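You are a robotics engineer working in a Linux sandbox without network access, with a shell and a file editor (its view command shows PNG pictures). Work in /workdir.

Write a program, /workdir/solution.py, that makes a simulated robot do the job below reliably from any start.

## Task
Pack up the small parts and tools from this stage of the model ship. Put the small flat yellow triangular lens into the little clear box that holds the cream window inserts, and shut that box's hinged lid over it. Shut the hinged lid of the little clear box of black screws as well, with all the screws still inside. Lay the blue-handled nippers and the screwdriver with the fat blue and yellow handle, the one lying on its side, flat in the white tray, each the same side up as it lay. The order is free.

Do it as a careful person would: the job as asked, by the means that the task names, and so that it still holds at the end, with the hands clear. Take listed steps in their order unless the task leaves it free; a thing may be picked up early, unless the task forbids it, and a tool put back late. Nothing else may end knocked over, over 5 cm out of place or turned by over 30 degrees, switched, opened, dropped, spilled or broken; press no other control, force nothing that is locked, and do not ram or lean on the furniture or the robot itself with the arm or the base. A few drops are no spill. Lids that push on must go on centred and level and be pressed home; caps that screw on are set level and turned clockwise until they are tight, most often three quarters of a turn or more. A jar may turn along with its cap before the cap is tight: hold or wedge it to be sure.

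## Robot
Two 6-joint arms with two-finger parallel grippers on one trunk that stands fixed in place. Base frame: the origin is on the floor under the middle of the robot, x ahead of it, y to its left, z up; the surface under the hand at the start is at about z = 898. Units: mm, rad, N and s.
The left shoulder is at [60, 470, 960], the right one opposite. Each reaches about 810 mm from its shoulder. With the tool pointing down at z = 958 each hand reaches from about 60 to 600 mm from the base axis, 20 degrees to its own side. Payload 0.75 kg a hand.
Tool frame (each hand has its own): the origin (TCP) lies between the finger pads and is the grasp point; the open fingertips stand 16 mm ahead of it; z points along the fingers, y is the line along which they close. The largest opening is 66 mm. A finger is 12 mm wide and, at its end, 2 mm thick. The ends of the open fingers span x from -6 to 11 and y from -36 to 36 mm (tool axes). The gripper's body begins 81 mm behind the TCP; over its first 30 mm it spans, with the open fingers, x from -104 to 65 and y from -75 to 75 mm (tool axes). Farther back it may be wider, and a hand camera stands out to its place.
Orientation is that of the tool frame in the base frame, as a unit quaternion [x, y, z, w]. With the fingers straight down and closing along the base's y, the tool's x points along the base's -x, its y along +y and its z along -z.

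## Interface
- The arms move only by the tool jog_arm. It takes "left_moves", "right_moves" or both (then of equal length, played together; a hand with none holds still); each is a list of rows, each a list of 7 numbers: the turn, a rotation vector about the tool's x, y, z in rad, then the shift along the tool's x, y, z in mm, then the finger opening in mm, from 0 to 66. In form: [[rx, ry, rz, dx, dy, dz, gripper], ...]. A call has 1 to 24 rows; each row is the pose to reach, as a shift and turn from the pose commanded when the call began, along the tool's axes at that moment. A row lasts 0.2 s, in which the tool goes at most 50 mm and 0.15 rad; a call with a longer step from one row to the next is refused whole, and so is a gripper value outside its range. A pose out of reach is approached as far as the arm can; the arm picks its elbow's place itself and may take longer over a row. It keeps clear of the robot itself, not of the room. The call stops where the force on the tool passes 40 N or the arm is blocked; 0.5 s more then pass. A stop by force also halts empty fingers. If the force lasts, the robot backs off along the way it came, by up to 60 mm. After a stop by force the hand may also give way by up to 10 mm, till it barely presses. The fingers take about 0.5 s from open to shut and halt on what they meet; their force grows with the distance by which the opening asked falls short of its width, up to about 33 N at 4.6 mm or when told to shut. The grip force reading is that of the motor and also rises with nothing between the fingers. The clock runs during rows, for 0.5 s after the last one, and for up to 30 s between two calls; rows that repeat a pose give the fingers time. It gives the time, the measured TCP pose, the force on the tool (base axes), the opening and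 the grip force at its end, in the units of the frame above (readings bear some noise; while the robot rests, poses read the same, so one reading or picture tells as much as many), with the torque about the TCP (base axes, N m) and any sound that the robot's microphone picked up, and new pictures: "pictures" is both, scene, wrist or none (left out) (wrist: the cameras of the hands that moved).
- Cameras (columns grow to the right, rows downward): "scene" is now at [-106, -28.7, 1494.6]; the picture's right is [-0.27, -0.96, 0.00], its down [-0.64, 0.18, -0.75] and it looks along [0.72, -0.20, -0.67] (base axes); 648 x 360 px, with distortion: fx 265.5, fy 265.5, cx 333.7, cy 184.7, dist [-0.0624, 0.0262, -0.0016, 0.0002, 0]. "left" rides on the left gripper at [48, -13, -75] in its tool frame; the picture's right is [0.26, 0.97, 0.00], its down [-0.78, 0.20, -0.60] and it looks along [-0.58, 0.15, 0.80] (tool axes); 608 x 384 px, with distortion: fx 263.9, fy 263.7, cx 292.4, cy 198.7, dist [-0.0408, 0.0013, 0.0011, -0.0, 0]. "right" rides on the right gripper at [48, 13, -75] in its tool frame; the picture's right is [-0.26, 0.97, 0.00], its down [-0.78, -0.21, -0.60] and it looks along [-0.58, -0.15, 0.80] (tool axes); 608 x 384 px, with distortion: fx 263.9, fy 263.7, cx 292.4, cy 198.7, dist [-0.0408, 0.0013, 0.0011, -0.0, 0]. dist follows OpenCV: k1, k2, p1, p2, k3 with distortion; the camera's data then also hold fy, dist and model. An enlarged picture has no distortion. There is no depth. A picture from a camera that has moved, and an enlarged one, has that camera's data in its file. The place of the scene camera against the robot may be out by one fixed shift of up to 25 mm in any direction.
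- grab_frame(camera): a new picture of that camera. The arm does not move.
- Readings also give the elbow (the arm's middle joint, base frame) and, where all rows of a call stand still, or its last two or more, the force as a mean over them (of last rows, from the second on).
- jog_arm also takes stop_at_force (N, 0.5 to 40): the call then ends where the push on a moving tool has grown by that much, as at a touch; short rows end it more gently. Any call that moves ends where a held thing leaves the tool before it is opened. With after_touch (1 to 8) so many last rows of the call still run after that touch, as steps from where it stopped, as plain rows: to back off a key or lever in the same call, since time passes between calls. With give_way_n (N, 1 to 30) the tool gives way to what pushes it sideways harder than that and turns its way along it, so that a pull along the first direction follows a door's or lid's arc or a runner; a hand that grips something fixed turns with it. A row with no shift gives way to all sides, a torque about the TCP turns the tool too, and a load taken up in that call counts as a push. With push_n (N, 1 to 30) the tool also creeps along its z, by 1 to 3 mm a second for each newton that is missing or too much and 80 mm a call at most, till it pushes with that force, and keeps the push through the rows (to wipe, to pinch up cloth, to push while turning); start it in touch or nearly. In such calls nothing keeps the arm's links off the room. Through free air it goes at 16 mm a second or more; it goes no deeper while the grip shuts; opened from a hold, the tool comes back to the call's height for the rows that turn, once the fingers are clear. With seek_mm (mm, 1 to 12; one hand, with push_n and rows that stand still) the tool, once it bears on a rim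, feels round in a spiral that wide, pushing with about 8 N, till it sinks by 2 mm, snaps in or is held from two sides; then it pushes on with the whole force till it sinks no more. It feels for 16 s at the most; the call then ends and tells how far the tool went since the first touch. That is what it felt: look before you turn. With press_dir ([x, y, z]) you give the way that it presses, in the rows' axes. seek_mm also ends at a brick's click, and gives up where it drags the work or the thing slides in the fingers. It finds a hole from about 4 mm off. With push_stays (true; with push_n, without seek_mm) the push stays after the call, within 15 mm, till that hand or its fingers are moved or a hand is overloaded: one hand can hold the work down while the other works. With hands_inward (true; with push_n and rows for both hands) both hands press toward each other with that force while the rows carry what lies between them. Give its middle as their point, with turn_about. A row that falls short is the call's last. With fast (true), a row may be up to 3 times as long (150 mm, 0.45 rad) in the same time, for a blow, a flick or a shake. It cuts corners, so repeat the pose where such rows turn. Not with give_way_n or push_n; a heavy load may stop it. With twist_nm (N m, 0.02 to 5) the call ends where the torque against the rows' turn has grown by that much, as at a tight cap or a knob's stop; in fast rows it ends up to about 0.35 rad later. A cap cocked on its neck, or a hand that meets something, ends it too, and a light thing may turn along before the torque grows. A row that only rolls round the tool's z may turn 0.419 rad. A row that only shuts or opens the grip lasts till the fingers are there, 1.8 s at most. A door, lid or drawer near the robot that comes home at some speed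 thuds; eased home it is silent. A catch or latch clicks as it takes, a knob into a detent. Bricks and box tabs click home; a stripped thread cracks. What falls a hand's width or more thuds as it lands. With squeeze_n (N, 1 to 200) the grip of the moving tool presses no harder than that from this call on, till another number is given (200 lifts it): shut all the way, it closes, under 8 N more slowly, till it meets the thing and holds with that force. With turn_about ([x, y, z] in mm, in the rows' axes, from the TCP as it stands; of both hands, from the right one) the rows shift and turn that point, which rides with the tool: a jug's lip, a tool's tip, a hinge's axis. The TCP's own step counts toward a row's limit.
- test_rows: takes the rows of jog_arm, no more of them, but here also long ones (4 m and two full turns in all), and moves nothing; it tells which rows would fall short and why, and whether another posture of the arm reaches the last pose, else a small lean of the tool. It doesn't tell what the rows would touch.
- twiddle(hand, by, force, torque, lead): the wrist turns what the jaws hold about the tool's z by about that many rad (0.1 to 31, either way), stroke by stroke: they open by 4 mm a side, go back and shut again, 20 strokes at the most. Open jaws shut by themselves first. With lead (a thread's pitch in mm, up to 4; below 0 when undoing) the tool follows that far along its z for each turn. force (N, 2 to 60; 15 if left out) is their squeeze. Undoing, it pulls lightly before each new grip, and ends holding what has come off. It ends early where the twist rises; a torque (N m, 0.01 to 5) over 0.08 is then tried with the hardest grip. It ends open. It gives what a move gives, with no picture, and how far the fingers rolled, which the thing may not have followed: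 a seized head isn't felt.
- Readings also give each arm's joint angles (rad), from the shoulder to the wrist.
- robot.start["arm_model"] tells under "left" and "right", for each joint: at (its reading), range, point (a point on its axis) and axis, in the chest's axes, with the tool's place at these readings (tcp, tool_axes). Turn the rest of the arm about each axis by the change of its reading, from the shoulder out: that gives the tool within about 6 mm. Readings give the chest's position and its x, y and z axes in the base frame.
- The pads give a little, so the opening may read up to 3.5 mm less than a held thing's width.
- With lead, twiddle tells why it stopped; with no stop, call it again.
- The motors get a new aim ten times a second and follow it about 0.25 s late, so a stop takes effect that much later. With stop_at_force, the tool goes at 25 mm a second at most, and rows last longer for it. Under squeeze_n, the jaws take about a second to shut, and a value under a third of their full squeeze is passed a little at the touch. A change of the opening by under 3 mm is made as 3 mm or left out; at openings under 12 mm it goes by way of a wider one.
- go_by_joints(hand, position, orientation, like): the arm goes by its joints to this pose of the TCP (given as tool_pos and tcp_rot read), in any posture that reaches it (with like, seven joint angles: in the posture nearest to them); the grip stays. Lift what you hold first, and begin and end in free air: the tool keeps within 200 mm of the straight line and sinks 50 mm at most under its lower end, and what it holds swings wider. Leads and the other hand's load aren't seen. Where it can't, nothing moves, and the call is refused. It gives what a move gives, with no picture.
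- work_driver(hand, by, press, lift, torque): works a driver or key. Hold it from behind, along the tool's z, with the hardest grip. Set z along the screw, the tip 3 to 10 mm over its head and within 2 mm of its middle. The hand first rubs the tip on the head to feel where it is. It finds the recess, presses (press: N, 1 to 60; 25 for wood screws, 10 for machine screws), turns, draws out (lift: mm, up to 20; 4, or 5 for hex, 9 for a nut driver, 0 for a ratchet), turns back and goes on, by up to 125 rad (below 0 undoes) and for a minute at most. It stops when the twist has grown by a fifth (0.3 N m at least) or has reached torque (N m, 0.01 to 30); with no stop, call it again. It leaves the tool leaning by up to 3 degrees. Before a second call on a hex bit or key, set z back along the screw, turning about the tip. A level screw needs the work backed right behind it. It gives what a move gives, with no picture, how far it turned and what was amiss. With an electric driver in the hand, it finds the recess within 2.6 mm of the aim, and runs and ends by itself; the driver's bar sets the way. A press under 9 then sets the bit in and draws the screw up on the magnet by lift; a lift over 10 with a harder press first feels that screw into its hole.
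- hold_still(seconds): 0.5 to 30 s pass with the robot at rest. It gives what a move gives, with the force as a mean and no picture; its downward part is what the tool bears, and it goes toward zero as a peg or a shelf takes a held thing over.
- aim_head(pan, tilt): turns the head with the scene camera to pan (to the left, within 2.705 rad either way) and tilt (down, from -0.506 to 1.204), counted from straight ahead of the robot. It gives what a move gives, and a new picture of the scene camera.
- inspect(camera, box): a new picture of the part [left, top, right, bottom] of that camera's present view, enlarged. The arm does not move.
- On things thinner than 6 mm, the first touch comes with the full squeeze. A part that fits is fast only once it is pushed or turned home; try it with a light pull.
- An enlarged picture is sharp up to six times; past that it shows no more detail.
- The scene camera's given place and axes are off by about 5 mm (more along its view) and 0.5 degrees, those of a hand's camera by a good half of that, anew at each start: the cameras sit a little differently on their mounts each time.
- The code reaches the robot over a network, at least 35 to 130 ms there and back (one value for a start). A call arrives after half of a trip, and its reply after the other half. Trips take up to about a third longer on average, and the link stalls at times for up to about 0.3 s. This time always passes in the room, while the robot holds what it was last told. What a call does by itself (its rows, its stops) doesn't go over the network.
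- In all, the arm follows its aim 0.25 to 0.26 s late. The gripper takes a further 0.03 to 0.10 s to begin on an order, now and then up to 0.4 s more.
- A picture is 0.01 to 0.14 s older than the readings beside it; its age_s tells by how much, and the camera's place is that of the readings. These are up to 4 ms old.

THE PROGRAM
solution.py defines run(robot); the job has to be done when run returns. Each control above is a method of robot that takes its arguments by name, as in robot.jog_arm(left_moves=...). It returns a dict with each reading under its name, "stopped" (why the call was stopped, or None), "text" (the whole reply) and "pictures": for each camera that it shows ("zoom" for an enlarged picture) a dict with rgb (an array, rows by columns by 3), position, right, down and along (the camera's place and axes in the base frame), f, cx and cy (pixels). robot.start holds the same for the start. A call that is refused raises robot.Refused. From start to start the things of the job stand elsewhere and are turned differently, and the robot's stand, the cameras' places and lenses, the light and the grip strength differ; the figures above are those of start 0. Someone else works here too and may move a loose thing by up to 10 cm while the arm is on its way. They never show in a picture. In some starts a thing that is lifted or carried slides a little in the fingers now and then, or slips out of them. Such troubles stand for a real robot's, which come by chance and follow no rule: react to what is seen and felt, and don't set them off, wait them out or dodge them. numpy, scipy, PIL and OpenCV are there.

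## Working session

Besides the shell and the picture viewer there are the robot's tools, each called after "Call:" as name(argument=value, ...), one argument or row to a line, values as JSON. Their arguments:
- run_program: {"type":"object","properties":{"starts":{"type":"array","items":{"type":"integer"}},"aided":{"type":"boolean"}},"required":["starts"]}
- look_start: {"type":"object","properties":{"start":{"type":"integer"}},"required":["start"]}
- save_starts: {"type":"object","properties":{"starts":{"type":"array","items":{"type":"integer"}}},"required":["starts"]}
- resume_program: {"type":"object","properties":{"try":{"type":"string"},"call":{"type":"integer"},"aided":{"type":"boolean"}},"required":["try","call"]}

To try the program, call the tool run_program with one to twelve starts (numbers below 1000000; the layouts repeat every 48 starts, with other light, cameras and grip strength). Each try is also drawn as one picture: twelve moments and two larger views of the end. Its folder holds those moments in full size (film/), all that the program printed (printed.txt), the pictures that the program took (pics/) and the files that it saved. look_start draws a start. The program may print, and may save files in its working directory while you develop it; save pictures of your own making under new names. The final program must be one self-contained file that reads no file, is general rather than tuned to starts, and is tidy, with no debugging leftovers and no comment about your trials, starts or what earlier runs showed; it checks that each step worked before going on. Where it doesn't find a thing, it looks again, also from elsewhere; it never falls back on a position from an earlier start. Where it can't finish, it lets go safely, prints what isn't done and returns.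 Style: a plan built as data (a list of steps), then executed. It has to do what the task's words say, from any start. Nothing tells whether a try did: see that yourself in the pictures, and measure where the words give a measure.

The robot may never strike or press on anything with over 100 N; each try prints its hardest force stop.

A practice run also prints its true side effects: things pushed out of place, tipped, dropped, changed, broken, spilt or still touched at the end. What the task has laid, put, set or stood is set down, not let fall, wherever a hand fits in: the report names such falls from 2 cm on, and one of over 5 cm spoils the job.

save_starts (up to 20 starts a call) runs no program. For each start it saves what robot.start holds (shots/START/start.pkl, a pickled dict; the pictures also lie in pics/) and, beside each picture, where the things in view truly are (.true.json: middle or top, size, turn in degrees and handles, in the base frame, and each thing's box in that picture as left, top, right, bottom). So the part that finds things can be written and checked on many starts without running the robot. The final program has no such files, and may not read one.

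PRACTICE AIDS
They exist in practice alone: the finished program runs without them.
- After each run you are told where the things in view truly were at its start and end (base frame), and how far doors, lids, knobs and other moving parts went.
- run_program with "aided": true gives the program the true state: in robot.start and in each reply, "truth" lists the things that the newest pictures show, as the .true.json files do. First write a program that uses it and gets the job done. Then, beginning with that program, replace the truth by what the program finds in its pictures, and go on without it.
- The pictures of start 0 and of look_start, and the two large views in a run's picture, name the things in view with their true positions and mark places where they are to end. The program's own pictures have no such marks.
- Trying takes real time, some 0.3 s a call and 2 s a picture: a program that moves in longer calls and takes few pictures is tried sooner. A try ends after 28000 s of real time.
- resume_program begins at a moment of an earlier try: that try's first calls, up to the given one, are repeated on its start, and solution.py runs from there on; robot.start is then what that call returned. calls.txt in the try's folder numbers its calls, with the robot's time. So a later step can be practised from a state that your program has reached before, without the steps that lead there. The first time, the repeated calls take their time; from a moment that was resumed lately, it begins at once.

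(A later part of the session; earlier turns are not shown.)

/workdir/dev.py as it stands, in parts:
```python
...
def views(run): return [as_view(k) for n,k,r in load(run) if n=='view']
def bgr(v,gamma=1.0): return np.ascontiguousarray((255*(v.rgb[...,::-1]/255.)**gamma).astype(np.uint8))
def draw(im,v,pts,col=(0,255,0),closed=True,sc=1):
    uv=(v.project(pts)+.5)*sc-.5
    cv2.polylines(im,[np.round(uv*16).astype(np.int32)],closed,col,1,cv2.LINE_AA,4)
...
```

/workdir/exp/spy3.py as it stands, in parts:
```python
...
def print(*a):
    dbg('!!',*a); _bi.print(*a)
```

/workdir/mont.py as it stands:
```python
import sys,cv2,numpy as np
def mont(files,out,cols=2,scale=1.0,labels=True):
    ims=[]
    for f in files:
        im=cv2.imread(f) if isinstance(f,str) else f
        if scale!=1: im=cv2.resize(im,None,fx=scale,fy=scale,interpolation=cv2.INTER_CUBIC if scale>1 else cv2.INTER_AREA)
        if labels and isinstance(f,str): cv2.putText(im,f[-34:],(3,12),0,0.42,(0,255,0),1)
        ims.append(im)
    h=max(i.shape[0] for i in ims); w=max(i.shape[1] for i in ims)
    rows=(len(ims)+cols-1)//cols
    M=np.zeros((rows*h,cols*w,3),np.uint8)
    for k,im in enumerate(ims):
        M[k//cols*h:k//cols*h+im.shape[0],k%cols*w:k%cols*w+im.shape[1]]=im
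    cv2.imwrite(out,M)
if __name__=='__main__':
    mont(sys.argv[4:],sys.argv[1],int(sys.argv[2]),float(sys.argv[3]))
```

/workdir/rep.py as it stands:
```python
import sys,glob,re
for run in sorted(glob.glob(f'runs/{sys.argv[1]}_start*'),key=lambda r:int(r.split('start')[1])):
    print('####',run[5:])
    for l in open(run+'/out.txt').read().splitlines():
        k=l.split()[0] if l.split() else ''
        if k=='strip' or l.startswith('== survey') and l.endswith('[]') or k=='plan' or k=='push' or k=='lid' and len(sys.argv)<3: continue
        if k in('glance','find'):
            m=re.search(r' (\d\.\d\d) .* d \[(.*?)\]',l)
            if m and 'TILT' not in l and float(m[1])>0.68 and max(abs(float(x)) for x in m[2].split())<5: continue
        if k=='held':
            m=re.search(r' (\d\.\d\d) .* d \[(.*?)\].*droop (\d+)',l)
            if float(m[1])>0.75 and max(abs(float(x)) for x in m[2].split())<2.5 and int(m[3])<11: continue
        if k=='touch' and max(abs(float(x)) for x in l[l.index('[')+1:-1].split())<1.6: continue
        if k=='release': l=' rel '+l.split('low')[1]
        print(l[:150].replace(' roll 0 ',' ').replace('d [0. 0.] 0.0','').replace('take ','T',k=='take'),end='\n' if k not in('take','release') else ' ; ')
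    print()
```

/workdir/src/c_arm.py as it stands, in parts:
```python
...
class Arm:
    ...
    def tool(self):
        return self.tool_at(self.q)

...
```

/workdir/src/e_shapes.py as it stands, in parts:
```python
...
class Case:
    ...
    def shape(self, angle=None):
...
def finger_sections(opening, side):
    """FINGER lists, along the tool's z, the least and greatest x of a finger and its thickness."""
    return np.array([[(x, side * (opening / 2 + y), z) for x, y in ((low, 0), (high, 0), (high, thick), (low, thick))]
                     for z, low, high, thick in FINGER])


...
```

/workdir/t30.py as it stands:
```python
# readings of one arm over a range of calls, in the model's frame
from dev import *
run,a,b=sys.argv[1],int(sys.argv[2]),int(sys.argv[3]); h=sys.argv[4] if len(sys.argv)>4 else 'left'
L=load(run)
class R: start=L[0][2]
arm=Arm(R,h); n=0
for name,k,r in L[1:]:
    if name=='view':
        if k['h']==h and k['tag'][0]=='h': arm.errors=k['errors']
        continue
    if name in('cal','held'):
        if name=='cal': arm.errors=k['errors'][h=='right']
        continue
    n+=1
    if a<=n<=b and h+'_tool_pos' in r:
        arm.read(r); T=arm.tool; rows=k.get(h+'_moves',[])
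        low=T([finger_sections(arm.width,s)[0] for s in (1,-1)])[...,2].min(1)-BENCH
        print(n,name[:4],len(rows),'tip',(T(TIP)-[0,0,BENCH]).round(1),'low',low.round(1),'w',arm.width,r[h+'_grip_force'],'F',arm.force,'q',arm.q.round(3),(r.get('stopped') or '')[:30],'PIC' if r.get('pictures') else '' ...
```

```bash
cd /workdir && python3 rep.py 021 | awk '/^####/{p=($2 ~ /111|105|96|104/)} p' | cut -c1-200; ls runs/021_start111 runs/021_start111/pics | head -60
```

```text
#### 021_start96
T71 yellow lens left lean 0 flip 0 [-2.  3.  1.] ; DROP 95 [33. -5.  0.]
!! put the lens in the box of inserts: DROP
 find low lens 25 0.00 [395.2 110.9   0. ] 36    
 find low lens None 0.97 [439.1  99.2   0. ] 68 d [ 43.9 -11.7] 31.2   
!! no hand can take the yellow lens from where it lies
SHOVE 114 yellow lens
 find low lens 25 0.96 [431.6  83.1   0. ] 69 d [ -7.1 -15.4] -129.5   
!! no hand can take the yellow lens from where it lies
SHOVE 132 yellow lens
 find low lens 25 0.97 [423.5  66.7   0. ] 69 d [ -7.7 -15.8] -130.0   
T147 yellow lens left lean -25 flip 3 [-4. -0.  1.] ; !! put the lens in the box of inserts: the fingers missed the yellow lens
 find low lens 25 0.96 [432.9  68.    0. ] -131 d [9.8 1.5] 29.2   
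T166 yellow lens left lean -20 flip 0 [-3. -2.  1.] ; !! put the lens in the box of inserts: the fingers missed the yellow lens
 find  inserts 25 0.84 [482.9  81.6   0. ] 160 d [7.4 0.3] 2.1 lid 105  
 find low lens 25 0.96 [440.5  72.5   0. ] -139 d [8.3 4.5] -7.4   
T192 yellow lens left lean 40 flip 3 [-3. -2.  1.] ;  touch [ 0.4 -1.7  0.8]
!! put the lens in the box of inserts: the fingers missed the yellow lens
 find low lens 25 0.96 [411.   94.6   0. ] -118 d [-30.4  23. ] 21.1   
T218 yellow lens left lean 5 flip 0 [ 4. -0.  1.] ; DROP 242 [ 15. -29.   0.]
!! put the lens in the box of inserts: DROP
 find low lens 25 0.00 [410.7  94.7   0. ] -119    
 find low lens None 0.96 [483.4 144.1   0. ] -58 d [72.8 49.4] 60.9   
T258 yellow lens left lean 10 flip 3 [-2.  3.  1.] ;  held 273 0.59 w 16.0 d [0. 0. 0.] [0. 0. 0.] droop 0
DROP 277 [-30. -17.   0.]
!! put the lens in the box of inserts: DROP
 find low lens 25 0.00 [483.  143.4   0. ] -59    
 find low lens None 0.97 [534.4  77.6   0. ] -116 d [ 51.4 -65.8] -57.9   
!! not done: put the lens in the box of inserts
!! not done: shut the box of inserts

#### 021_start104
T71 yellow lens left lean 0 flip 0 [-2.  3.  1.] ; DROP 91 [32.  7.  0.]
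!! put the lens in the box of inserts: DROP
 find low lens 25 0.00 [407.5  75.1   0. ] 142    
 find low lens None 0.89 [549.9 199.8   0. ] 134 d [142.4 124.7] -8.6   
!! no hand can take the yellow lens from where it lies
SHOVE 111 yellow lens
!! put the lens in the box of inserts: no hand gets at the yellow lens
!! no hand can take the yellow lens from where it lies
SHOVE 119 yellow lens
!! put the lens in the box of inserts: no hand gets at the yellow lens
!! no hand can take the yellow lens from where it lies
SHOVE 127 yellow lens
!! put the lens in the box of inserts: no hand gets at the yellow lens
!! no hand can take the yellow lens from where it lies
SHOVE 135 yellow lens
!! put the lens in the box of inserts: no hand gets at the yellow lens
!! no hand can take the yellow lens from where it lies
SHOVE 143 yellow lens
!! put the lens in the box of inserts: no hand gets at the yellow lens
!! no hand can take the yellow lens from where it lies
SHOVE 151 yellow lens
!! put the lens in the box of inserts: no hand gets at the yellow lens
!! no hand can take the yellow lens from where it lies
SHOVE 159 yellow lens
!! put the lens in the box of inserts: no hand gets at the yellow lens
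!! not done: put the lens in the box of inserts
!! not done: shut the box of inserts

#### 021_start105
T71 yellow lens left lean 0 flip 0 [-2.  3.  1.] ; DROP 94 [-33.   8.   0.]
!! put the lens in the box of inserts: DROP
 find low lens 25 0.00 [293.5  55.6   0. ] 142    
 find low lens None 0.98 [373.1 100.2   0. ] 70 d [79.5 44.6] -72.3   
T111 yellow lens left lean 0 flip 0 [-2.  3.  1.] ;  touch [ 0.9 -1.   1.8]
!! put the lens in the box of inserts: the fingers missed the yellow lens
 find  inserts 25 0.95 [390.5  82.5   0. ] -20 d [-8.  6.] 2.9 lid 105  
 find low lens 25 0.97 [364.3 104.2   0. ] -158 d [-8.5  4.6] 131.7   
T135 yellow lens left lean 0 flip 0 [ 4. -0.  1.] ;  touch [ 1.6 -1.   1.9]
!! put the lens in the box of inserts: the fingers missed the yellow lens
 find  inserts 25 0.95 [380.9  85.8   0. ] -18 d [-9.7  3.3] 2.0 lid 105  
 find low lens 25 0.97 [354.3 107.9   0. ] 73 d [-9.7  4.2] -129.3   
T159 yellow lens left lean 0 flip 0 [-2.  3.  1.] ;  touch [ 1.4 -0.1  2.2]
!! put the lens in the box of inserts: the fingers missed the yellow lens
 find  inserts 25 0.95 [369.8  89.2   0. ] -17 d [-11.    3.3] 1.1 lid 105  
 find low lens 25 0.97 [341.5 112.7   0. ] 74 d [-12.5   5.4] -130.2   
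T180 yellow lens left lean 0 flip 0 [-2.  3.  1.] ;  touch [ 1.7 -1.1  2.2]
!! put the lens in the box of inserts: the fingers missed the yellow lens
 find  inserts 25 0.95 [356.8  92.3   0. ] -17 d [-13.    3.1] -0.0 lid 105  
 find low lens 25 0.98 [329.9 116.6   0. ] 74 d [-11.4   4.5] -129.2   
T205 yellow lens left lean 0 flip 0 [-2.  3.  1.] ;  touch [ 1.4 -0.3  2.6]
!! put the lens in the box of inserts: the fingers missed the yellow lens
 find  inserts 25 0.94 [348.4  93.8   0. ] -17 d [-8.5  1.5] 0.4 lid 105  
 find low lens 25 0.98 [320.7 119.7   0. ] 74 d [-9.1  3.6] -130.0   
T228 yellow lens left lean 0 flip 0 [-2.  3.  1.] ;  touch [ 1.9 -1.8  2.3]
!! put the lens in the box of inserts: the fingers missed the yellow lens
 find  inserts 25 0.95 [336.2  96.6   0. ] -16 d [-12.1   2.9] 0.5 lid 105  
 find low lens 25 0.98 [308.8 123.7   0. ] 75 d [-11.5   4.4] 2.0   
T250 yellow lens left lean -5 flip 0 [-2.  3.  1.] ;  touch [ 1.4 -2.1  2. ]
!! put the lens in the box of inserts: the fingers missed the yellow lens
 find  inserts 25 0.95 [329.6  99.6   0. ] -15 d [-6.7  3. ] 1.2 lid 105  
 find low lens 25 0.98 [303.3 125.8   0. ] 75 d [-5.1  2.5] -0.1   
!! not done: put the lens in the box of inserts
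!! not done: shut the box of inserts

#### 021_start111
T71 yellow lens left lean 0 flip 0 [-4. -0.  1.] ; !! put the lens in the box of inserts: the fingers missed the yellow lens
T94 yellow lens left lean 0 flip 0 [-4. -0.  1.] ; !! put the lens in the box of inserts: the fingers missed the yellow lens
T119 yellow lens left lean 0 flip 0 [-4. -0.  1.] ; !! put the lens in the box of inserts: the fingers missed the yellow lens
T142 yellow lens left lean 0 flip 0 [-4. -0.  1.] ; !! put the lens in the box of inserts: the fingers missed the yellow lens
T165 yellow lens left lean 0 flip 0 [-4. -0.  1.] ; !! put the lens in the box of inserts: the fingers missed the yellow lens
T188 yellow lens left lean 0 flip 0 [-4. -0.  1.] ; !! put the lens in the box of inserts: the fingers missed the yellow lens
T211 yellow lens left lean 0 flip 0 [-4. -0.  1.] ;  touch [ 0.6 -0.4  1.6]
!! put the lens in the box of inserts: the fingers missed the yellow lens
T234 yellow lens left lean 0 flip 0 [-4. -0.  1.] ;  touch [ 1.  -0.6  1.8]
!! put the lens in the box of inserts: the fingers missed the yellow lens
!! not done: put the lens in the box of inserts
!! not done: shut the box of inserts

runs/021_start111:
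calls.txt
film
film.png
log.pkl
out.txt
pics
printed.txt
solution.py

runs/021_start111/pics:
000_left.json
000_left.png
000_right.json
000_right.png
000_scene.json
000_scene.png
003_scene.json
003_scene.png
004_zoom.json
004_zoom.png
005_zoom.json
005_zoom.png
006_zoom.json
006_zoom.png
007_zoom.json
007_zoom.png
008_zoom.json
008_zoom.png
009_zoom.json
009_zoom.png
010_zoom.json
010_zoom.png
011_zoom.json
011_zoom.png
012_zoom.json
012_zoom.png
013_zoom.json
013_zoom.png
018_left.json
018_left.png
022_left.json
022_left.png
027_left.json
027_left.png
031_left.json
031_left.png
035_left.json
035_left.png
039_left.json
039_left.png
044_left.json
044_left.png
049_left.json
049_left.png
055_right.json
055_right.png
059_right.json
059_right.png
064_right.json
```

```bash
cd /workdir && head -14 runs/021_start111/out.txt | cut -c1-170; python3 t30.py 021_start111 70 94 | cut -c1-190; cat > t37.py <<'E'
# views of a run in a call range, with tip marks
from dev import *
run,a,b=sys.argv[1],int(sys.argv[2]),int(sys.argv[3])
V=[v for v in views(run) if a<=int(v.tag[1:])<=b]
ims=[]
for v in V:
    im=bgr(v,0.8)
    if v.tag[0]=='h':
        for s in (1,-1): draw(im,v,v.tool(finger_sections(v.w,s)[0]),(0,0,255))
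    im=cv2.resize(im,(608,int(608*im.shape[0]/im.shape[1])))
    im=cv2.copyMakeBorder(im,0,384-im.shape[0],0,0,0) if im.shape[0]<384 else im
    cv2.putText(im,v.tag,(5,20),0,0.7,(0,255,255),2); ims.append(im)
while len(ims)%3: ims.append(ims[0]*0)
cv2.imwrite('v/a.png',np.vstack([np.hstack(ims[i:i+3]) for i in range(0,len(ims),3)]))
print([v.tag for v in V])
E
python3 t37.py 021_start111 70 94
```

```text
 find tray None 0.91 [ 429.7 -164.2    0. ] 0 d [0. 0.] 0.0   
 find  inserts None 0.90 [429.  131.9   0. ] -1 d [0. 0.] 0.0 lid 105  
 find f screws None 0.91 [390.6 -14.1   0. ] -90 d [0. 0.] 0.0 lid 105  
 find low lens None 0.98 [230.1 150.1   0. ] -39 d [0. 0.] 0.0   
 find nippers None 0.78 [465.9  31.    0. ] -94 d [0. 0.] 0.0   
 find ewdriver None 0.90 [321.7 -73.4   0. ] -17 d [0. 0.] 0.0   
strip [-200.45   75.86]
 plan yellow lens 6 1.6s
take 71 yellow lens left lean 0 roll 0 flip 0 [-4. -0.  1.]
 glance low lens 20 0.98 [229.9 149.5   0. ] -39 d [-0.1 -0.6] -0.4   
 glance low lens 20 0.92 [230.  149.6   0. ] 91 d [0.1 0.1] 130.9   
 touch [ 0.4 -0.2  1.3]
!! put the lens in the box of inserts: the fingers missed the yellow lens
== survey 94 missing []
70 jog_ 0 tip [229.9 439.  200.5] low [201.7 199. ] w 65.9 0.1 F [ 1.5 -1.   0.3] q [-0.21 -0.36  1.71  0.03  1.83 -0.27]  PIC
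71 jog_ 0 tip [229.9 439.  200.5] low [201.7 199. ] w 65.9 0.1 F [ 1.8 -0.1  0.5] q [-0.21 -0.36  1.71  0.03  1.83 -0.27]  
72 jog_ 16 tip [226.7 151.8  85.2] low [85.2 85.2] w 65.9 0.0 F [-5.6 11.6 -3.5] q [-1.08  0.23  1.55  0.03  1.4   0.39]  
73 jog_ 1 tip [226.7 151.4  84.9] low [84.8 85. ] w 65.9 0.1 F [-2.   3.6 -5. ] q [-1.08  0.23  1.55  0.03  1.4   0.4 ]  
74 jog_ 1 tip [226.7 151.3  85. ] low [84.9 85.1] w 65.9 0.1 F [-1.9  1.4 -3.8] q [-1.08  0.23  1.55  0.03  1.4   0.39]  PIC
75 jog_ 5 tip [227.2 152.   16.5] low [16.5 16.5] w 29.1 0.1 F [ 1.8 -1.9  6.6] q [-1.08  0.3   1.7   0.03  1.18  0.41]  
76 jog_ 1 tip [227.  152.9  16. ] low [15.9 16. ] w 29.1 0.0 F [-0.3  1.7 -3.8] q [-1.08  0.3   1.69  0.03  1.19  0.41]  
77 jog_ 1 tip [227.1 152.9  16. ] low [15.9 16. ] w 29.1 0.2 F [ 0.4 -2.3 -2.5] q [-1.08  0.3   1.7   0.03  1.19  0.41]  PIC
78 jog_ 2 tip [226.8 151.9   5.2] low [5.2 5.2] w 29.1 0.1 F [ 1.5 -1.9  6. ] q [-1.08  0.32  1.72  0.03  1.14  0.4 ]  
79 jog_ 2 tip [227.3 151.5   1.3] low [1.3 1.2] w 28.7 0.1 F [-1.1 -2.  13.1] q [-1.08  0.32  1.72  0.03  1.13  0.4 ]  
80 jog_ 1 tip [227.5 151.6   1.2] low [1.3 1.2] w 28.5 0.1 F [-0.2 -3.9 17.9] q [-1.08  0.32  1.72  0.03  1.13  0.4 ]  
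81 jog_ 1 tip [227.5 151.6   1.3] low [1.3 1.2] w 28.5 0.1 F [ 1.8 -5.3 18.3] q [-1.08  0.32  1.73  0.03  1.13  0.4 ]  
82 jog_ 2 tip [227.6 151.6   1.3] low [1.3 1.2] w 28.3 0.2 F [ 2.2 -3.6 20.6] q [-1.08  0.32  1.73  0.03  1.12  0.4 ]  
83 jog_ 2 tip [227.6 151.6   1.3] low [1.3 1.2] w 28.5 0.1 F [-0.1 -1.1 20.7] q [-1.08  0.32  1.73  0.03  1.12  0.4 ]  
84 jog_ 3 tip [229.  151.6   1.5] low [1.5 1.4] w 25.3 12.6 F [-1.  -0.1 21.5] q [-1.08  0.32  1.73  0.03  1.12  0.41]  
85 jog_ 4 tip [229.  151.6   1.5] low [1.5 1.4] w 25.3 12.6 F [-0.5  0.  21.8] q [-1.08  0.32  1.73  0.03  1.12  0.41]  
86 jog_ 3 tip [225.7 151.4   1.5] low [1.4 1.5] w 32.5 0.0 F [-5.4  4.5 20.5] q [-1.08  0.32  1.73  0.02  1.12  0.4 ]  
87 jog_ 6 tip [225.5 152.4  85.7] low [85.5 85.7] w 33.2 0.0 F [-0.8 -0.9 -7.2] q [-1.08  0.22  1.55  0.02  1.4   0.4 ]  
88 jog_ 16 tip [205.9 430.  197.8] low [197.7 197.7] w 33.2 0.1 F [ 1.4 -2.6 -8. ] q [-0.25 -0.45  1.77  0.03  1.85 -0.31]  
89 go_b 0 tip [206.3 430.9 198.1] low [198. 198.] w 33.2 0.1 F [0.5 0.6 4.3] q [-0.25 -0.45  1.77  0.03  1.85 -0.31]  
['h74', 'h77', 'z90', 'z91', 'z92', 'z93', 'z94']
```

View /workdir/v/a.png

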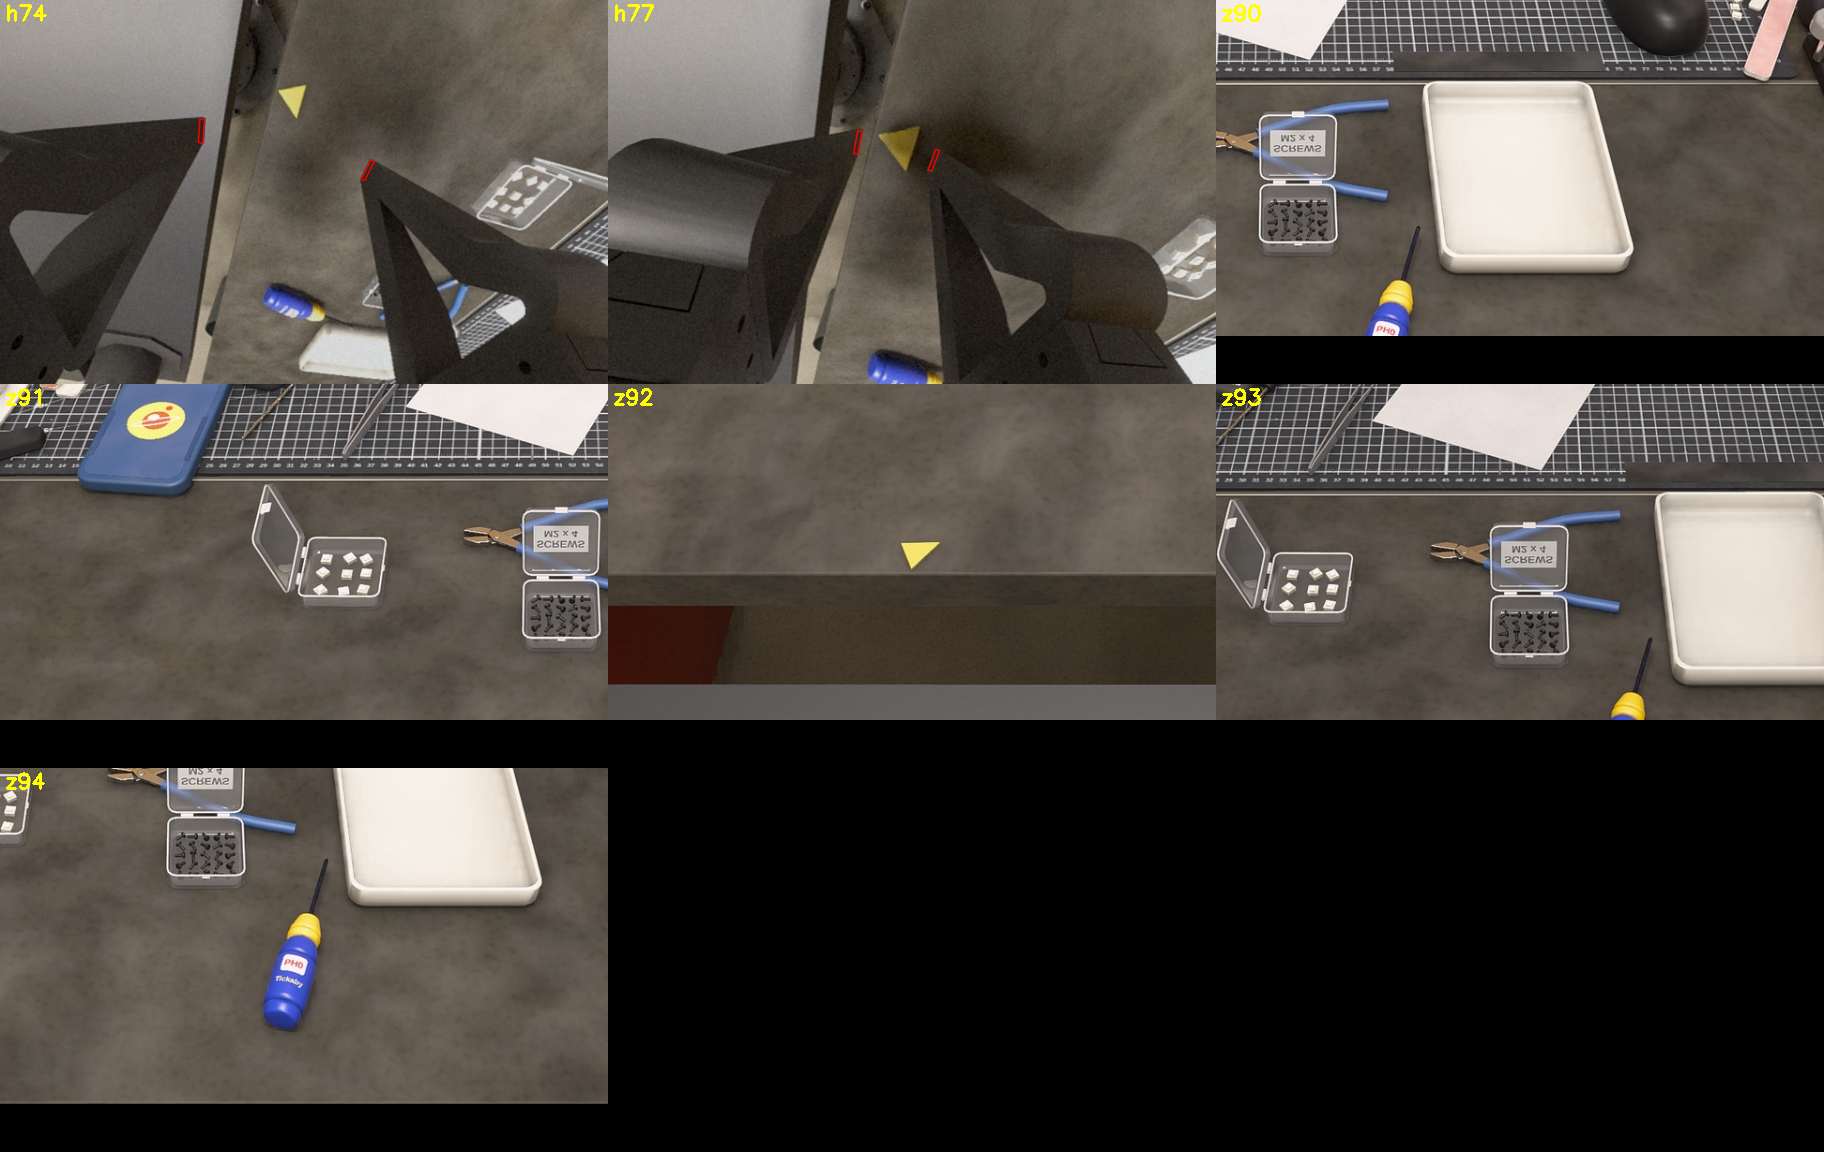

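```bash
cd /workdir && cat t34.py; for r in 013 018 020 021; do python3 t34.py $r; done | cut -c1-150; python3 t37.py 021_start105 104 135
```

```text
import glob,re,sys
for run in sorted(glob.glob(f'runs/{sys.argv[1]}_start*')):
    L=open(run+'/out.txt').read().splitlines()
    for i,l in enumerate(L):
        if l.startswith('take') and 'lens' in l:
            s=run[5:]+' '+re.sub(r'take |yellow lens |roll 0 ','',l)
            for m in L[i+1:]:
                if m.startswith(' touch') and 'tch' not in s: s+=' tch'+m[6:]
                if m.startswith(' held'): s+=' OK '+m[m.index('w '):m.index(']')+1]+' '+m.split()[2]; break
                if m.startswith(('!!','DROP')): s+=' FAIL '+m[-70:][:50]; break
            if 'tch' in s: print(s)
013_start11 102 left lean 0 flip 3 [-2.  3.  1.] tch [ 1.  -0.6  0.3] OK w 16.0 d [ 0.3 -0.   0. ] 0.73
013_start11 137 right lean 10 flip 3 [-2.  3.  1.] tch [-0.5 -0.1  0.4] OK w 16.0 d [-0.5  0.   0.1] 0.85
013_start14 103 left lean 0 flip 0 [-2.  3.  1.] tch [ 0.5 -0.6  0.1] OK w 16.0 d [ 0.3 -0.   0. ] 0.93
013_start15 114 left lean 0 flip 0 [-4. -0.  1.] tch [ 0.2 -0.1 -1.3] OK w 15.4 d [0.4 0.  0. ] 0.73
013_start2 98 left lean 0 flip 3 [2. 3. 1.] tch [-0.   0.3 -0.3] OK w 15.6 d [-0.9  0.  -0. ] 0.82
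013_start21 106 left lean 0 flip 0 [-4. -0.  1.] tch [ 0.7 -1.  -1.7] OK w 15.5 d [0. 0. 0.] 0.57
013_start22 100 left lean 30 flip 0 [ 3. -2.  1.] tch [ 0.1 -0.4  0.4] OK w 19.4 d [-0.4 -0.   0.2] 1.04
013_start25 134 left lean 25 flip 0 [ 3. -2.  1.] tch [ 0.7 -0.7  0.4] OK w 19.0 d [ 0.4 -0.  -0.1] 0.87
013_start28 106 left lean 0 flip 3 [-4. -0.  1.] tch [ 0.6 -0.4 -1.8] OK w 15.5 d [-0.4  0.  -0. ] 0.86
013_start29 130 left lean 0 flip 0 [-2.  3.  1.] tch [ 0.7 -0.1  0.2] OK w 16.0 d [0.3 0.1 0. ] 0.94
013_start4 102 left lean 0 flip 0 [-4. -0.  1.] tch [ 1.   0.1 -0.9] OK w 15.7 d [0. 0. 0.] 0.54
013_start5 102 left lean 0 flip 0 [-2.  3.  1.] tch [ 0.6 -0.  -1. ] OK w 16.0 d [0.5 0.  0. ] 0.95
013_start7 109 right lean 20 flip 0 [2. 3. 1.] tch [0.5 0.3 0.9] OK w 15.4 d [ 0.3  0.  -0. ] 0.80
013_start7 146 left lean 0 flip 3 [-4. -0.  1.] tch [-0.1  0.2  0.4] OK w 15.4 d [ 0.3  0.1 -0. ] 0.85
018_start17 97 left lean 15 flip 0 [-2.  3.  1.] tch [-0.  0.  1.] FAIL put the lens in the box of inserts: the fingers mi
018_start17 118 left lean 10 flip 3 [ 3. -2.  1.] tch [ 0.1 -0.9  6. ] FAIL put the lens in the box of inserts: the fingers mi
018_start17 147 left lean 10 flip 3 [ 3. -2.  1.] tch [ 1.1 -1.8  2.2] FAIL put the lens in the box of inserts: the fingers mi
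018_start17 200 left lean 5 flip 0 [-2.  3.  1.] tch [ 1.8 -1.5  0.7] OK w 16.0 d [ 0.6  0.  -0. ] 1.03
018_start18 97 left lean 5 flip 0 [2. 3. 1.] tch [-0.2  0.   1. ] OK w 15.4 d [-0.9 -0.   0.1] 0.72
018_start23 122 left lean 0 flip 3 [-4. -0.  1.] tch [-0.1 -0.4  0.6] OK w 15.6 d [ 0.4  0.1 -0.1] 0.87
018_start24 98 left lean 15 flip 3 [ 3. -2.  1.] tch [ 1.2 -0.6  0.6] OK w 19.4 d [ 0.  -0.1  0. ] 1.04
018_start26 97 left lean 0 flip 3 [ 4. -0.  1.] tch [-0.6 -0.3 -0.8] OK w 16.1 d [0. 0. 0.] 0.59
018_start27 100 left lean 0 flip 0 [ 4. -0.  1.] tch [ 0.3 -0.8  0.6] OK w 16.0 d [ 0.   0.1 -0. ] 1.00
018_start30 101 left lean 0 flip 0 [-2.  3.  1.] tch [1.  1.2 0.3] OK w 15.9 d [0.1 0.  0. ] 0.92
018_start31 98 left lean 0 flip 0 [-2.  3.  1.] tch [ 0.6 -0.2 -1.2] OK w 16.0 d [-0.6  0.   0. ] 0.89
018_start32 98 left lean 15 flip 3 [-3. -2.  1.] tch [ 0.4  0.2 -1.1] OK w 19.4 d [-0.4 -0.   0.1] 0.94
018_start32 153 left lean 5 flip 3 [-3. -2.  1.] tch [ 0.1 -0.7 -1. ] OK w 19.4 d [ 0.5 -0.  -0. ] 0.75
018_start34 108 left lean 0 flip 3 [-2.  3.  1.] tch [ 0.1 -0.2 -0.8] OK w 16.1 d [-0.  -0.1  0. ] 0.63
018_start35 99 left lean 0 flip 3 [-2.  3.  1.] tch [ 1.  -0.7  0. ] OK w 15.9 d [0. 0. 0.] 0.47
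018_start76 98 left lean 0 flip 3 [-4. -0.  1.] tch [ 0.7  0.4 -1. ] OK w 15.5 d [ 0.   0.1 -0. ] 0.95
020_start51 96 right lean 30 flip 0 [2. 3. 1.] tch [ 2.5 -0.5  1.3] OK w 15.5 d [-0.4  0.   0.2] 0.84
020_start52 109 left lean 15 flip 3 [ 4. -0.  1.] tch [ 0.6 -0.2  0.5] OK w 16.1 d [-0.5 -0.   0.1] 0.81
020_start55 98 right lean 20 flip 0 [-4. -0.  1.] tch [ 0.   0.8 -0.7] OK w 15.5 d [0. 0. 0.] 0.55
020_start55 131 left lean 0 flip 3 [-4. -0.  1.] tch [ 0.2 -0.  -0.8] OK w 15.5 d [0.2 0.1 0. ] 0.84
020_start58 99 left lean 10 flip 3 [2. 3. 1.] tch [ 0.6 -0.9 -0.6] OK w 15.6 d [0.2 0.  0. ] 0.99
020_start59 98 left lean 0 flip 0 [2. 3. 1.] tch [ 0.1 -0.6  0.8] OK w 15.6 d [-0.5 -0.  -0. ] 0.82
020_start59 132 right lean 15 flip 0 [-3. -2.  1.] tch [ 0.6 -0.6  0.3] OK w 19.4 d [-0.8  0.   0.2] 1.04
020_start65 98 left lean 15 flip 0 [-2.  3.  1.] tch [ 0.  -0.3  1.6] OK w 16.3 d [-0.7  0.   0.2] 1.04
020_start68 97 left lean -10 flip 3 [-4. -0.  1.] tch [ 0.1 -0.4 -0.5] FAIL lens in the box of inserts: the yellow lens slippe
020_start68 119 left lean 5 flip 0 [2. 3. 1.] tch [ 0.6 -0.7 -0.8] OK w 16.1 d [-0.2  0.1  0. ] 0.90
020_start70 96 left lean 30 flip 0 [ 3. -2.  1.] tch [ 0.9 -0.7  0.9] OK w 19.5 d [-0.5  0.   0.3] 1.04
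020_start73 98 left lean 25 flip 0 [ 3. -2.  1.] tch [1.5 0.1 1.3] OK w 19.1 d [-1.   0.   0.4] 0.92
020_start77 124 left lean 0 flip 0 [-2.  3.  1.] tch [ 0.6 -0.3 -0. ] OK w 16.2 d [0.4 0.1 0. ] 0.97
020_start78 100 left lean 0 flip 0 [-2.  3.  1.] tch [0.  0.1 0.3] OK w 16.2 d [ 0.2  0.1 -0. ] 0.98
020_start80 125 left lean 10 flip 3 [-3. -2.  1.] tch [ 0.2 -0.9  0.2] OK w 19.2 d [ 0.6 -0.  -0. ] 0.95
021_start101 71 left lean 0 flip 0 [-2.  3.  1.] tch [-0.3 -0.6 -1.1] OK w 16.0 d [ 1.4 -0.  -0.2] 0.92
021_start101 110 left lean -5 flip 3 [-3. -2.  1.] tch [ 0.6  1.1 -0.9] OK w 19.3 d [-0.8  0.  -0.1] 0.95
021_start102 71 left lean 0 flip 0 [ 4. -0.  1.] tch [-0.6 -0.2  0.3] OK w 16.0 d [-0.1  0.1 -0. ] 0.99
021_start104 71 left lean 0 flip 0 [-2.  3.  1.] tch [ 0.1 -0.5 -1.1] OK w 15.8 d [0.5 0.1 0. ] 0.95
021_start105 71 left lean 0 flip 0 [-2.  3.  1.] tch [-0.6 -0.  -1.5] OK w 16.1 d [0.6 0.1 0. ] 0.93
021_start105 111 left lean 0 flip 0 [-2.  3.  1.] tch [ 0.9 -1.   1.8] FAIL put the lens in the box of inserts: the fingers mi
021_start105 135 left lean 0 flip 0 [ 4. -0.  1.] tch [ 1.6 -1.   1.9] FAIL put the lens in the box of inserts: the fingers mi
021_start105 159 left lean 0 flip 0 [-2.  3.  1.] tch [ 1.4 -0.1  2.2] FAIL put the lens in the box of inserts: the fingers mi
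021_start105 180 left lean 0 flip 0 [-2.  3.  1.] tch [ 1.7 -1.1  2.2] FAIL put the lens in the box of inserts: the fingers mi
021_start105 205 left lean 0 flip 0 [-2.  3.  1.] tch [ 1.4 -0.3  2.6] FAIL put the lens in the box of inserts: the fingers mi
021_start105 228 left lean 0 flip 0 [-2.  3.  1.] tch [ 1.9 -1.8  2.3] FAIL put the lens in the box of inserts: the fingers mi
021_start105 250 left lean -5 flip 0 [-2.  3.  1.] tch [ 1.4 -2.1  2. ] FAIL put the lens in the box of inserts: the fingers mi
021_start108 71 left lean 0 flip 3 [-4. -0.  1.] tch [ 0.2  0.2 -1.1] OK w 15.4 d [ 0.2  0.1 -0.1] 0.75
021_start111 71 left lean 0 flip 0 [-4. -0.  1.] tch [ 0.4 -0.2  1.3] FAIL put the lens in the box of inserts: the fingers mi
021_start111 94 left lean 0 flip 0 [-4. -0.  1.] tch [0.6 0.1 1.5] FAIL put the lens in the box of inserts: the fingers mi
021_start111 119 left lean 0 flip 0 [-4. -0.  1.] tch [0.9 0.2 1.5] FAIL put the lens in the box of inserts: the fingers mi
021_start111 142 left lean 0 flip 0 [-4. -0.  1.] tch [0.9 0.1 0.9] FAIL put the lens in the box of inserts: the fingers mi
021_start111 165 left lean 0 flip 0 [-4. -0.  1.] tch [ 0.7 -0.2  1.3] FAIL put the lens in the box of inserts: the fingers mi
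021_start111 188 left lean 0 flip 0 [-4. -0.  1.] tch [0.6 0.1 1.4] FAIL put the lens in the box of inserts: the fingers mi
021_start111 211 left lean 0 flip 0 [-4. -0.  1.] tch [ 0.6 -0.4  1.6] FAIL put the lens in the box of inserts: the fingers mi
021_start111 234 left lean 0 flip 0 [-4. -0.  1.] tch [ 1.  -0.6  1.8] FAIL put the lens in the box of inserts: the fingers mi
021_start96 71 left lean 0 flip 0 [-2.  3.  1.] tch [ 0.4 -0.1 -0.9] OK w 16.0 d [0.2 0.  0. ] 0.86
021_start96 147 left lean -25 flip 3 [-4. -0.  1.] tch [-1.  -0.6  0.4] FAIL put the lens in the box of inserts: the fingers mi
021_start96 166 left lean -20 flip 0 [-3. -2.  1.] tch [ 0.5 -1.1  0.6] FAIL put the lens in the box of inserts: the fingers mi
021_start96 192 left lean 40 flip 3 [-3. -2.  1.] tch [ 0.4 -1.7  0.8] FAIL put the lens in the box of inserts: the fingers mi
021_start96 218 left lean 5 flip 0 [ 4. -0.  1.] tch [0.3 0.1 0.3] OK w 15.5 d [ 0.3 -0.   0. ] 0.81
021_start96 258 left lean 10 flip 3 [-2.  3.  1.] tch [0.4 0.2 0.3] OK w 16.0 d [0. 0. 0.] 0.59
021_start98 94 left lean 0 flip 3 [-4. -0.  1.] tch [-0.1  0.  -0.1] OK w 15.6 d [-0.4  0.   0. ] 0.75
['z104', 'z105', 'z106', 'z107', 'z108', 'z109', 'z110', 'z111', 'h114', 'h117', 'z133', 'z134', 'z135']
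```

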